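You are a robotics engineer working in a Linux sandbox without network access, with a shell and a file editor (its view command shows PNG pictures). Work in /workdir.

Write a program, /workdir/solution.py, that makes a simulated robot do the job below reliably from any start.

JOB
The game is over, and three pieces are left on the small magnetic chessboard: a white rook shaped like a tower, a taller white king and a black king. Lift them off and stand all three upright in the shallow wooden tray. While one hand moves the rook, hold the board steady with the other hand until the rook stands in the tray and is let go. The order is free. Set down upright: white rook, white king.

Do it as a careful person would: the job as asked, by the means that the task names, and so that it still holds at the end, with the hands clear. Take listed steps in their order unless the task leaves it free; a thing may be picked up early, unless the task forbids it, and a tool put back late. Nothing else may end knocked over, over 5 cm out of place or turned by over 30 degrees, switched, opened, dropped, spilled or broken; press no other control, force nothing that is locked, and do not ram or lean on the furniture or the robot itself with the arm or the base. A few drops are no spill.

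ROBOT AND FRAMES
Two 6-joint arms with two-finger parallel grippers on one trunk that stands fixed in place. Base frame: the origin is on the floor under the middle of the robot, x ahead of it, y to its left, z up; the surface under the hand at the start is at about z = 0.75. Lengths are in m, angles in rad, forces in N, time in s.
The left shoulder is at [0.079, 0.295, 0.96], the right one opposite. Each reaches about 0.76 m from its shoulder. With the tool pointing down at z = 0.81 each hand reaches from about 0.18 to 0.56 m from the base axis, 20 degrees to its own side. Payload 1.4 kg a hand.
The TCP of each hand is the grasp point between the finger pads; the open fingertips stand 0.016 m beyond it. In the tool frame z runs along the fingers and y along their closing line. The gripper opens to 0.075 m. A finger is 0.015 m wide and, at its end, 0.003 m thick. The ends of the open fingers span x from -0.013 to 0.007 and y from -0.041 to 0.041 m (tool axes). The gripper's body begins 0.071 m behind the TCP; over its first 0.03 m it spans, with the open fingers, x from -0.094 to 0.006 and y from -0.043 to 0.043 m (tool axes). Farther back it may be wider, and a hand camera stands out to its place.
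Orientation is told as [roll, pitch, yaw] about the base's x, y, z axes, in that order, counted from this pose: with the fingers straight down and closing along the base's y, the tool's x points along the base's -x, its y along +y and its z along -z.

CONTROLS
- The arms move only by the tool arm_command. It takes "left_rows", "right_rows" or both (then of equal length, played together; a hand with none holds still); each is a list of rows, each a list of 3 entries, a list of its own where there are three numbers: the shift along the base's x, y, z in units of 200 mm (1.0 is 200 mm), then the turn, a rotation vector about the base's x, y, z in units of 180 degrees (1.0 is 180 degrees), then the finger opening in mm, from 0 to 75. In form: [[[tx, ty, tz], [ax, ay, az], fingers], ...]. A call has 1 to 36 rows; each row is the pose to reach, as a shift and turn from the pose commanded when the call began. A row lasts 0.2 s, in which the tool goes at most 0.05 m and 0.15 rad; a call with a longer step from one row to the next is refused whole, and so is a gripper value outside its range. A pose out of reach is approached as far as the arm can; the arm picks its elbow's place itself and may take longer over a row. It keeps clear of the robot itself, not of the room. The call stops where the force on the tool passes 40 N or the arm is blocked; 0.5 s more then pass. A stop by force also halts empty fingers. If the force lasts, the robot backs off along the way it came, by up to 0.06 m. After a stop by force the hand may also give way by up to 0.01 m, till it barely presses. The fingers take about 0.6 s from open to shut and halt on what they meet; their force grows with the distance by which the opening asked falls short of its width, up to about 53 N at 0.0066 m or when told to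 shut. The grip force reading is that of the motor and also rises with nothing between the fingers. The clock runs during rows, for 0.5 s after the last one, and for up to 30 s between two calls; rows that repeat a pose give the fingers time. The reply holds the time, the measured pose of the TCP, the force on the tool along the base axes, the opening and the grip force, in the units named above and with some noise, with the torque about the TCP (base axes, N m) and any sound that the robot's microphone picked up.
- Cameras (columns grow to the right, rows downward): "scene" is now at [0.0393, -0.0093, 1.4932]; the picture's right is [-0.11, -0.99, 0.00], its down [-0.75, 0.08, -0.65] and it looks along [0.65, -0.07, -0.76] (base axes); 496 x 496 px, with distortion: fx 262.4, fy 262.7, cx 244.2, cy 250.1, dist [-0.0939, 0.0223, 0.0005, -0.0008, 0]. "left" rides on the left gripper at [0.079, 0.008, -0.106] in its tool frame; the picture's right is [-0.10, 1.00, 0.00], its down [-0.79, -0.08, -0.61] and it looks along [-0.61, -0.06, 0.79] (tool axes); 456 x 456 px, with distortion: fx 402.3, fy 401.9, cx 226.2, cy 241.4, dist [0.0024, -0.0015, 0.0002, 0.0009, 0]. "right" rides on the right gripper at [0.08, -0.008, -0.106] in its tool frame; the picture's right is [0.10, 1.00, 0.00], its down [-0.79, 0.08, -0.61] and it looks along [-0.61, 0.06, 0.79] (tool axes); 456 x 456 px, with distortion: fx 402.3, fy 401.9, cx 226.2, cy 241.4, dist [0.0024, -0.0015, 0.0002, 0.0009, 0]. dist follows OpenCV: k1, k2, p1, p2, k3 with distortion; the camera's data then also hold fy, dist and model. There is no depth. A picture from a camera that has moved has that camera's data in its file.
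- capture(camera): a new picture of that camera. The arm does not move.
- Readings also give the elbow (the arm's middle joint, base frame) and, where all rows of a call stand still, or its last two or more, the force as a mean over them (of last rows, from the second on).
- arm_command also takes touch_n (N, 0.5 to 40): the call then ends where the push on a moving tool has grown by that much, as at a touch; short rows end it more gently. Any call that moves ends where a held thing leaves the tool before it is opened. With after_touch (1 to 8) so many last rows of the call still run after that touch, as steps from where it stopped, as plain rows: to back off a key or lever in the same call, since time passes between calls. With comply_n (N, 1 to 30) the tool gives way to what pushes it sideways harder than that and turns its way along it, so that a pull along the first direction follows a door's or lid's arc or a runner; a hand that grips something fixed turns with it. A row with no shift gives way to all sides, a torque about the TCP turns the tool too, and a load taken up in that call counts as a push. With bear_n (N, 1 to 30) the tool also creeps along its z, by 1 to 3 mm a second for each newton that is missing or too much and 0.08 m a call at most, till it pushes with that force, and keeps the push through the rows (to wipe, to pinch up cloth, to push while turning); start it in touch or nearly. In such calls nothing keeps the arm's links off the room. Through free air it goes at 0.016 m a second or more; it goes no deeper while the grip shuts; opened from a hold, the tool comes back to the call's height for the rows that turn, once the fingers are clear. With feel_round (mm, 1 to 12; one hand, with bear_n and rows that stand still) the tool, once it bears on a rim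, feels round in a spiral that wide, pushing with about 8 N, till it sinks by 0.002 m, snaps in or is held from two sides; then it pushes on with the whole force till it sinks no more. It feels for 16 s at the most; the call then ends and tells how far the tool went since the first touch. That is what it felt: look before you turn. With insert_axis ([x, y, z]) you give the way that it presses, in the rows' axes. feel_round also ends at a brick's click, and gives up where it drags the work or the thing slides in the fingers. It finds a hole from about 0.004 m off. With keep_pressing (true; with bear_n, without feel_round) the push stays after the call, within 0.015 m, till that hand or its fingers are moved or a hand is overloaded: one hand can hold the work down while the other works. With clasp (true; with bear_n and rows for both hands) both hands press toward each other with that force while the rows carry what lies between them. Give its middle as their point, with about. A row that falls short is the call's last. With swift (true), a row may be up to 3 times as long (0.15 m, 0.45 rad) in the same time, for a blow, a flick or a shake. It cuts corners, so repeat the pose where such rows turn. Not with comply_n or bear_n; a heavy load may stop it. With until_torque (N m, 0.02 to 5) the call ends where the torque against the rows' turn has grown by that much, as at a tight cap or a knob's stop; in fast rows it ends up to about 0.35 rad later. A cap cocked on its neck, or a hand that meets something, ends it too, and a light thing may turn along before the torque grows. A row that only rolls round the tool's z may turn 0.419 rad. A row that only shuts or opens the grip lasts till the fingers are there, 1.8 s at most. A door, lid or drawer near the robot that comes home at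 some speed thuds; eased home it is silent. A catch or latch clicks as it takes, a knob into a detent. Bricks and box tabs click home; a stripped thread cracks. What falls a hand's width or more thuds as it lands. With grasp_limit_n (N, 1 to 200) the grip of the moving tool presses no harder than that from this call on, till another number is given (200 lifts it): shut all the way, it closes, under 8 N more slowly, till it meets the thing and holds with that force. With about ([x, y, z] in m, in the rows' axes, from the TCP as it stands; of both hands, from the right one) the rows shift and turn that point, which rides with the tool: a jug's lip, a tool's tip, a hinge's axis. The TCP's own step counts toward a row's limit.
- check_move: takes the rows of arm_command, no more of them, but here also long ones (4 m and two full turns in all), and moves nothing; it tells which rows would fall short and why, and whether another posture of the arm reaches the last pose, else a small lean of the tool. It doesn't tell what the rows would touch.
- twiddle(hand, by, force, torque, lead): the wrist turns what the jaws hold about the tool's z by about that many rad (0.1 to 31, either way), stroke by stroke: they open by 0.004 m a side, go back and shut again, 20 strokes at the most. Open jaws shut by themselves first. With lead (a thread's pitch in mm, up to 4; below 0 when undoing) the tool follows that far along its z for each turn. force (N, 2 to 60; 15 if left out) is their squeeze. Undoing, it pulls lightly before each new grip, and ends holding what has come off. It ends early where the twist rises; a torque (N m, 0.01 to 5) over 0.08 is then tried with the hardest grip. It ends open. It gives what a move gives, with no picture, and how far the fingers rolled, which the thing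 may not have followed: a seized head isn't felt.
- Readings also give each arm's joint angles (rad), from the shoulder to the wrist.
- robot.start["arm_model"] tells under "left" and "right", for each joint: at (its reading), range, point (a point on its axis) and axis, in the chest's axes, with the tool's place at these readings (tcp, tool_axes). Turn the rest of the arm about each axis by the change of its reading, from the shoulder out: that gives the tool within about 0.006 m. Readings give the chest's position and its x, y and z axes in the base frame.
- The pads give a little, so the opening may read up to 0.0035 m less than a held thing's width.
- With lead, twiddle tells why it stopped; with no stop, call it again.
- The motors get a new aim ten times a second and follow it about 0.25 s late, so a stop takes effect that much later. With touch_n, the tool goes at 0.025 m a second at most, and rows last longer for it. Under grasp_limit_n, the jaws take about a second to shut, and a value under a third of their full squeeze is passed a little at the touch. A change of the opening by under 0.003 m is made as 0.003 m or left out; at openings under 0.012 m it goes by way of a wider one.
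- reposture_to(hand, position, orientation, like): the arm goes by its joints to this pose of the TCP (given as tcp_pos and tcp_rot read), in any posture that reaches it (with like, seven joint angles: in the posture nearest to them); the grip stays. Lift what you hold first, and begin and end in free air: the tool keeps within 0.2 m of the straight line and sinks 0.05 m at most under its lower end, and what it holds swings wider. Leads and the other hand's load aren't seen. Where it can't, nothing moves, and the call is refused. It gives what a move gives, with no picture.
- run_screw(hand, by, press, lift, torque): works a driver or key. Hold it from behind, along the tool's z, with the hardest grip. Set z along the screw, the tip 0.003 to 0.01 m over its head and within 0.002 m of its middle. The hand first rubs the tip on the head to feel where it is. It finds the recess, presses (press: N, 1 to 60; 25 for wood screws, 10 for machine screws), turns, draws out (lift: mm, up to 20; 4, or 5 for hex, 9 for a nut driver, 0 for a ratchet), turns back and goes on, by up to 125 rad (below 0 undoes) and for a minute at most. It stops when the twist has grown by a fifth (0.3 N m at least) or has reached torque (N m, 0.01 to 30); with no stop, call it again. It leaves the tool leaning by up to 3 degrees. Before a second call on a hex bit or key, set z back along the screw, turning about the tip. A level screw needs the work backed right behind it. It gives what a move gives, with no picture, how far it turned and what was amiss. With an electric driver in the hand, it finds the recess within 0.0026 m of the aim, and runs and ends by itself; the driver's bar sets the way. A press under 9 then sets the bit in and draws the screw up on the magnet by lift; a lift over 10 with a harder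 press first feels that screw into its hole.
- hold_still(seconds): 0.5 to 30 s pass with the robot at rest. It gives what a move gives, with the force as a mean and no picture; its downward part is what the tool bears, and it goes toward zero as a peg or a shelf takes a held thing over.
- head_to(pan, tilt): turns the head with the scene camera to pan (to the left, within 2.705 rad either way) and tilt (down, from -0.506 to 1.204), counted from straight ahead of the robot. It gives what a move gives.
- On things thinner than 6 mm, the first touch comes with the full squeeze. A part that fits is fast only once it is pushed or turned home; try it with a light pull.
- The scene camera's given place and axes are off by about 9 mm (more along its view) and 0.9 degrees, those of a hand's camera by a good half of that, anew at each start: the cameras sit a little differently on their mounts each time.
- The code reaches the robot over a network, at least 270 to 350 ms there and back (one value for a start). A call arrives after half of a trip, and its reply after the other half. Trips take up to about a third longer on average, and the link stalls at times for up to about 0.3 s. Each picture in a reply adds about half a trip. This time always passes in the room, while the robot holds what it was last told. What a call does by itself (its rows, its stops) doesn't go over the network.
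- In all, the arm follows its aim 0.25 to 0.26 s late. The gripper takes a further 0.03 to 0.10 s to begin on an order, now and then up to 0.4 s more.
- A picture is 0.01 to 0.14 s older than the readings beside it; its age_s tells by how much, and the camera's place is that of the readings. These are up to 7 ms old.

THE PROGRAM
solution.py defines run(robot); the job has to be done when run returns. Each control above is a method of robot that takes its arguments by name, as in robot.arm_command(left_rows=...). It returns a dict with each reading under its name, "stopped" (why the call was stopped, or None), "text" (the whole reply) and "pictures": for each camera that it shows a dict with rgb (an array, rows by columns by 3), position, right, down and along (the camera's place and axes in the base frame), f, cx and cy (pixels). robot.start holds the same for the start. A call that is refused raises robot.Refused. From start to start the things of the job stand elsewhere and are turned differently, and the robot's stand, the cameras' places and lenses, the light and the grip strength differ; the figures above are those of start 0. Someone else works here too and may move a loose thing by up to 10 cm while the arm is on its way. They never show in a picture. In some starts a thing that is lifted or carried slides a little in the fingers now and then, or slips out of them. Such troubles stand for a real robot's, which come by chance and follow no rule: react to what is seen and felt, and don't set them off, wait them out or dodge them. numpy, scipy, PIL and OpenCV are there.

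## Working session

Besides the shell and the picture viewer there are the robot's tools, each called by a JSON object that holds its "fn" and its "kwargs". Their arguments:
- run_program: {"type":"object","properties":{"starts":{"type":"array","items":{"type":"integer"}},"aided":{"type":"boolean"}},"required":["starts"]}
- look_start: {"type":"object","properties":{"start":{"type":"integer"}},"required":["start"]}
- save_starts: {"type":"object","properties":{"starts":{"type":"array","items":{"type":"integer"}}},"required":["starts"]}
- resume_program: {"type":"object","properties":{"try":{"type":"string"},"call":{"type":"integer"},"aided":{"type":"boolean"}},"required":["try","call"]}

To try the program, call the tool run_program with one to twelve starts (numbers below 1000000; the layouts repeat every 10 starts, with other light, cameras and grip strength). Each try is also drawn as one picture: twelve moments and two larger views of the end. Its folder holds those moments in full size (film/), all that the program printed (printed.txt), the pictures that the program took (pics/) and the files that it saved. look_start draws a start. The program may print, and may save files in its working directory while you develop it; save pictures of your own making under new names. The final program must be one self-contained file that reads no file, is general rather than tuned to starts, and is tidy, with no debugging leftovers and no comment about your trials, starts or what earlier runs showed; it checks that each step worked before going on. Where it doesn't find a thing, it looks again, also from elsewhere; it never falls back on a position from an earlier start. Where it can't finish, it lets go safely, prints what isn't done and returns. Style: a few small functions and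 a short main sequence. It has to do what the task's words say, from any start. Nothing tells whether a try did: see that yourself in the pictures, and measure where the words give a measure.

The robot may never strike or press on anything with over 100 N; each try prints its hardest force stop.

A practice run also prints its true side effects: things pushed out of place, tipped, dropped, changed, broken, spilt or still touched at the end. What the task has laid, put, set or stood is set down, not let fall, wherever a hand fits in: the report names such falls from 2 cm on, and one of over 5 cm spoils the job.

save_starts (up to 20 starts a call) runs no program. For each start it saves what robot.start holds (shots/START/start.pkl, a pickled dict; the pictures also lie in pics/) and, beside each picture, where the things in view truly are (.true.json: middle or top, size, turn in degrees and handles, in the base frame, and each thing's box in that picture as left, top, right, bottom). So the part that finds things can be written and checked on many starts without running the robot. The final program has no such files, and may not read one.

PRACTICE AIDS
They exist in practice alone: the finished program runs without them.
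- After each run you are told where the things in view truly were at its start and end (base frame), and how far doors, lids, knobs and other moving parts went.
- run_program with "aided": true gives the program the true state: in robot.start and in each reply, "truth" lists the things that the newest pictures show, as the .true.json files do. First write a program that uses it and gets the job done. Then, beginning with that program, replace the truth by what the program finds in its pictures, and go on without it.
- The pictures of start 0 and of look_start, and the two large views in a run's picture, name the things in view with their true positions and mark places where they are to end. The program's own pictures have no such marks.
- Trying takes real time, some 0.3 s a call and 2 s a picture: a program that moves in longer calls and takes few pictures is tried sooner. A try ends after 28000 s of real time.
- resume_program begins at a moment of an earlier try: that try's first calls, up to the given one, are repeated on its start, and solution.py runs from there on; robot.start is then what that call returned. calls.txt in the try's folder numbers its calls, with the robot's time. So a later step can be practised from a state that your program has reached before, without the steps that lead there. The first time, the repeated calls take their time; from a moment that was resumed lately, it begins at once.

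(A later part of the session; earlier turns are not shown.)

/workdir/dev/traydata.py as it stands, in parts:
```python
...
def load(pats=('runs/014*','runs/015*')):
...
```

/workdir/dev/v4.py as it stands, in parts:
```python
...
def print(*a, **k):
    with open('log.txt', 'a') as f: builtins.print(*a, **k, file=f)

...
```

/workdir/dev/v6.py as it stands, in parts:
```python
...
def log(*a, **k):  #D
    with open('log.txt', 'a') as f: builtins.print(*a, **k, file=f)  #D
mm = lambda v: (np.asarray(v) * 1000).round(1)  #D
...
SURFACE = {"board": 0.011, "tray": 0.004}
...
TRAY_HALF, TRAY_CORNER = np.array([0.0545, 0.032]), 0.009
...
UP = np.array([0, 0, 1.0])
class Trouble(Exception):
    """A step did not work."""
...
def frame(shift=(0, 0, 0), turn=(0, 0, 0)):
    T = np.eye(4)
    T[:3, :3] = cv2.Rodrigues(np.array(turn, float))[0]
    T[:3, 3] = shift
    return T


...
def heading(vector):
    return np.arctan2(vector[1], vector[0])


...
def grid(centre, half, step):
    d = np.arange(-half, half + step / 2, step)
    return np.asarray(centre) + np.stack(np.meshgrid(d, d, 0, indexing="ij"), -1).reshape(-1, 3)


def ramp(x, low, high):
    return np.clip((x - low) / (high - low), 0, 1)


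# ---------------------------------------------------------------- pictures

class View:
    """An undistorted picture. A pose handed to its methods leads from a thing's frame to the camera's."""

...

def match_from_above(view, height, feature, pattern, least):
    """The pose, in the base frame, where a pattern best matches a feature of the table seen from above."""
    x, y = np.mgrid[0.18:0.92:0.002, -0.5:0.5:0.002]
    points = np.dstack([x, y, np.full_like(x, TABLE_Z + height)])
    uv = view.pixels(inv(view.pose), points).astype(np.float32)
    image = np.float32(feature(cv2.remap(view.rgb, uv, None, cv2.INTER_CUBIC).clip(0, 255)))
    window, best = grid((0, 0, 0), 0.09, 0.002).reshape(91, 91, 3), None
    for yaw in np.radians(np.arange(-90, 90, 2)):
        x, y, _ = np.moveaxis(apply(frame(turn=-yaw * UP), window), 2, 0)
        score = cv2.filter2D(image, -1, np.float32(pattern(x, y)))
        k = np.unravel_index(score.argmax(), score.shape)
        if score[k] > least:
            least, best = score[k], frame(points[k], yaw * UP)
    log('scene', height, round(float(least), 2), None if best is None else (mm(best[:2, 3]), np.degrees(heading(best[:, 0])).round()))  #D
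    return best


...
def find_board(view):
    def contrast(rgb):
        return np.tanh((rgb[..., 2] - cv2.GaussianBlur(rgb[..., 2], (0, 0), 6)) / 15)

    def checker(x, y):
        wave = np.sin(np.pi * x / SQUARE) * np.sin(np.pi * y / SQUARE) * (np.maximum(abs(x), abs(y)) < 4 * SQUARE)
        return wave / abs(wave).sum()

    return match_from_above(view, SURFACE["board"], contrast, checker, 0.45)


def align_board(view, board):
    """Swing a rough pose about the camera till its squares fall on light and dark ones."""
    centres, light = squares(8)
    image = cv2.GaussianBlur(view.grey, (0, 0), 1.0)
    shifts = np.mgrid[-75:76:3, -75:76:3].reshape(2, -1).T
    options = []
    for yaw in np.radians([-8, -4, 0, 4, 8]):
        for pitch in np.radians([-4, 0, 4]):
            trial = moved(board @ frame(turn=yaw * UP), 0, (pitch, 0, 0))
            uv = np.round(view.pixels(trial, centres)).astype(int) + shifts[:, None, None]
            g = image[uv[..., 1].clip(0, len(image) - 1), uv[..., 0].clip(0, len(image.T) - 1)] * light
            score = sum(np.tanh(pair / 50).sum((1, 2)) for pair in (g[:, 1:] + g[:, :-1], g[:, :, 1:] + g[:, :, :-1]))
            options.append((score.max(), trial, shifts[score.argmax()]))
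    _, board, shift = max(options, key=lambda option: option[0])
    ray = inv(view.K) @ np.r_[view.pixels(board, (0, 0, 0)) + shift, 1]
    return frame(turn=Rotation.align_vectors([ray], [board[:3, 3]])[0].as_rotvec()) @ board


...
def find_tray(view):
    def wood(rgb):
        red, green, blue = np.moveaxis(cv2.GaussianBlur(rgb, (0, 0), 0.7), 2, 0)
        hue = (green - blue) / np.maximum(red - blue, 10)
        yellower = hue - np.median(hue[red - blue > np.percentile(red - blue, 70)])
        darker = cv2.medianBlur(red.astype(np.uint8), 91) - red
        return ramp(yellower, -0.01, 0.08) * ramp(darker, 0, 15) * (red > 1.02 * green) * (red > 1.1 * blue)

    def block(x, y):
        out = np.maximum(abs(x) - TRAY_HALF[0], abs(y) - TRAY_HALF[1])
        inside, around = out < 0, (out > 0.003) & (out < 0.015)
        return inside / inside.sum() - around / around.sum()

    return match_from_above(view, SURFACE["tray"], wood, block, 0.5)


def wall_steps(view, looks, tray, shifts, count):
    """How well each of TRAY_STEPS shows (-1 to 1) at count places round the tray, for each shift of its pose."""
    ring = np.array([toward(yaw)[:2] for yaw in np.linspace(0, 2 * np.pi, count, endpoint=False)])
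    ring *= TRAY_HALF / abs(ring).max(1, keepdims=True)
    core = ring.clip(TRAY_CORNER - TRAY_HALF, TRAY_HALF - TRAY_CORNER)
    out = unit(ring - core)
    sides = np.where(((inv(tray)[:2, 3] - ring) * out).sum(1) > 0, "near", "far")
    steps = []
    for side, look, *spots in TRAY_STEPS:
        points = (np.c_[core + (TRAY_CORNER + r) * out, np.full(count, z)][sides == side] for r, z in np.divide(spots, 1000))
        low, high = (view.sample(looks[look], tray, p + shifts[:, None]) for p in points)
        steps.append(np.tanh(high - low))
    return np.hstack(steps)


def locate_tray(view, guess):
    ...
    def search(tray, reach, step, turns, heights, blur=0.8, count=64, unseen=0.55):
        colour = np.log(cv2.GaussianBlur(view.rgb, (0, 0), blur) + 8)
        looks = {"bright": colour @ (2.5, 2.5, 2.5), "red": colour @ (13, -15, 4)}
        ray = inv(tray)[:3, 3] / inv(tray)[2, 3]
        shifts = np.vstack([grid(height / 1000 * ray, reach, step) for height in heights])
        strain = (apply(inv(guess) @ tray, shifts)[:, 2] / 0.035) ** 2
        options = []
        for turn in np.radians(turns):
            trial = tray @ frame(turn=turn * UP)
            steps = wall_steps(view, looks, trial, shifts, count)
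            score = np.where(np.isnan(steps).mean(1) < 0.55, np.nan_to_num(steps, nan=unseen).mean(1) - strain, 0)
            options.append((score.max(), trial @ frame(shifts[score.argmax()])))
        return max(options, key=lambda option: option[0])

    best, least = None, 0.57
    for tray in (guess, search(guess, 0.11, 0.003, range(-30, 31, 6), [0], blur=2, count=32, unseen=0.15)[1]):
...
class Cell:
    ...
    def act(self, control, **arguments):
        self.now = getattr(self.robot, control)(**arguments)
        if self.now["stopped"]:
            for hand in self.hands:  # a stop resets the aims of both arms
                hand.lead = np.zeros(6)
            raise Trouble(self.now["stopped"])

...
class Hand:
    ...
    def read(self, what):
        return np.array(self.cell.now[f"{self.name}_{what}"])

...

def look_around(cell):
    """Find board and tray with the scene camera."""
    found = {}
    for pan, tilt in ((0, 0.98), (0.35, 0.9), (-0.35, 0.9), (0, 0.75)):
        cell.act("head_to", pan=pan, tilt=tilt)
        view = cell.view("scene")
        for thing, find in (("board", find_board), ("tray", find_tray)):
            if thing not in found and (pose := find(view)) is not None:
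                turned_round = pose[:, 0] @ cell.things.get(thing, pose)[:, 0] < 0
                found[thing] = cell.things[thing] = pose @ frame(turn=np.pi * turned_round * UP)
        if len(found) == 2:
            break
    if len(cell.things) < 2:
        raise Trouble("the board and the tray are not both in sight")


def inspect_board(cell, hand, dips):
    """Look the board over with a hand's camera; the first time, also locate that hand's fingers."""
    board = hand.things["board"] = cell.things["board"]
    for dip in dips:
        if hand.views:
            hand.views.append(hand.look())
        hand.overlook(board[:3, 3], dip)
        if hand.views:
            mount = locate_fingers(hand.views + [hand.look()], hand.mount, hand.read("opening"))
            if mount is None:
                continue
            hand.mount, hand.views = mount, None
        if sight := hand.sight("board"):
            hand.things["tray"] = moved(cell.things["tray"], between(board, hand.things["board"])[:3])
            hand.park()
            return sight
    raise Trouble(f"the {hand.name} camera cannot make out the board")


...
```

```bash
cd /workdir && cp dev/v6.py dev/v7.py && python - <<'EOF'
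s=open('dev/v7.py').read()
def rep(a,b):
    global s
    assert s.count(a)==1,(s.count(a),a)
    s=s.replace(a,b)
rep('''def match_from_above(view, height, feature, pattern, least):
    """The pose, in the base frame, where a pattern best matches a feature of the table seen from above."""''',
'''def match_from_above(view, height, feature, pattern):
    """How well a pattern matches a feature of the table seen from above, and at which pose in the base frame."""''')
rep('''    window, best = grid((0, 0, 0), 0.09, 0.002).reshape(91, 91, 3), None
''','''    window, options = grid((0, 0, 0), 0.09, 0.002).reshape(91, 91, 3), []
''')
rep('''        if score[k] > least:
            least, best = score[k], frame(points[k], yaw * UP)
    log('scene', height, round(float(least), 2), None if best is None else (mm(best[:2, 3]), np.degrees(heading(best[:, 0])).round()))  #D
    return best
''','''        options.append((score[k], frame(points[k], yaw * UP)))
    return best_of(options)
''')
rep('''def ramp(x, low, high):
    return np.clip((x - low) / (high - low), 0, 1)
''','''def ramp(x, low, high):
    return np.clip((x - low) / (high - low), 0, 1)


def best_of(options):
    """The option with the highest score, which is its first entry."""
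    return max(options, key=lambda option: option[0])
''')
rep("contrast, checker, 0.45)","contrast, checker)")
rep("_, board, shift = max(options, key=lambda option: option[0])","_, board, shift = best_of(options)")
rep("        return max(options, key=lambda option: option[0])\n\n    best, least","        return best_of(options)\n\n    best, least")
a=s.index("    def wood(rgb):"); b=s.index("def wall_steps")
s=s[:a]+'''    def wood(rgb):
        """Of a warm colour, and yellower and darker than what lies around."""
        colour = np.log(cv2.GaussianBlur(rgb, (0, 0), 0.7) + 10)
        change = colour - np.log(cv2.medianBlur(np.uint8(rgb), 91) + 10.0)
        warm = ramp(colour @ (1, -1, 0), 0, 0.04) * ramp(colour @ (1, 0, -1), 0, 0.1)
        return warm * ramp(change @ (-1, 1.7, -0.7), 0, 0.06) * ramp(-change[..., 0], -0.02, 0.06)

    def block(x, y):
        out = np.maximum(abs(x) - TRAY_HALF[0], abs(y) - TRAY_HALF[1])
        inside, around = out < 0, (out > 0.005) & (out < 0.02)
        return inside / inside.sum() - 1.6 * around / around.sum()

    return match_from_above(view, SURFACE["tray"], wood, block)


'''+s[b:]
a=s.index("def look_around"); b=s.index("def inspect_board")
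s=s[:a]+'''def look_around(cell):
    """Find board and tray with the scene camera, turning the head till both show clearly."""
    scores = {"board": 0.4, "tray": 0.4}
    for pan, tilt in ((0, 0.98), (0.35, 0.9), (-0.35, 0.9), (0, 0.75)):
        cell.act("head_to", pan=pan, tilt=tilt)
        view = cell.view("scene")
        for thing, (score, pose) in (("board", find_board(view)), ("tray", find_tray(view))):
            log('scene', thing, round(float(score), 2), mm(pose[:2, 3]), np.degrees(heading(pose[:, 0])).round())  #D
            if score > scores[thing]:
                turned_round = pose[:, 0] @ cell.things.get(thing, pose)[:, 0] < 0
                scores[thing], cell.things[thing] = score, pose @ frame(turn=np.pi * turned_round * UP)
        if min(scores.values()) > 0.62:
            return
    if min(scores.values()) <= 0.4:
        raise Trouble("the board and the tray are not both in sight")


'''+s[b:]
open('dev/v7.py','w').write(s)
EOF
cat > dev/t45.py <<'EOF'
import sys,pickle; sys.path.insert(0,'dev')
import v7; from v7 import *
v7.log=lambda *a,**k:None
o=pickle.load(open('dev/scenes.pkl','rb'))
def one(a):
    r,p,t=a; cv2.setNumThreads(1); v=View(p); out=[]
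    for f,n,per in ((find_board,'folding chessboard',90),(find_tray,'wooden piece tray',180)):
        s,T=f(v); out+=[s,norm(T[:2,3]-t[n]['centre'][:2])*1000,(np.degrees(heading(T[:,0]))-t[n]['yaw']+per/2)%per-per/2]
    return out
from multiprocessing import Pool
oo=[a for a in o if not a[0].startswith('shots')]
R=np.array(Pool(2).map(one,oo)); print(R.min(0).round(2),R.max(0).round(2))
EOF
time python dev/t45.py; cp dev/v7.py solution.py
```

```text
[ 0.59 20.4  -1.    0.71  1.   -2.  ] [ 0.96 58.31  2.    0.99 29.55  7.  ]
real	0m41.370s
user	1m16.374s
sys	0m0.475s
```

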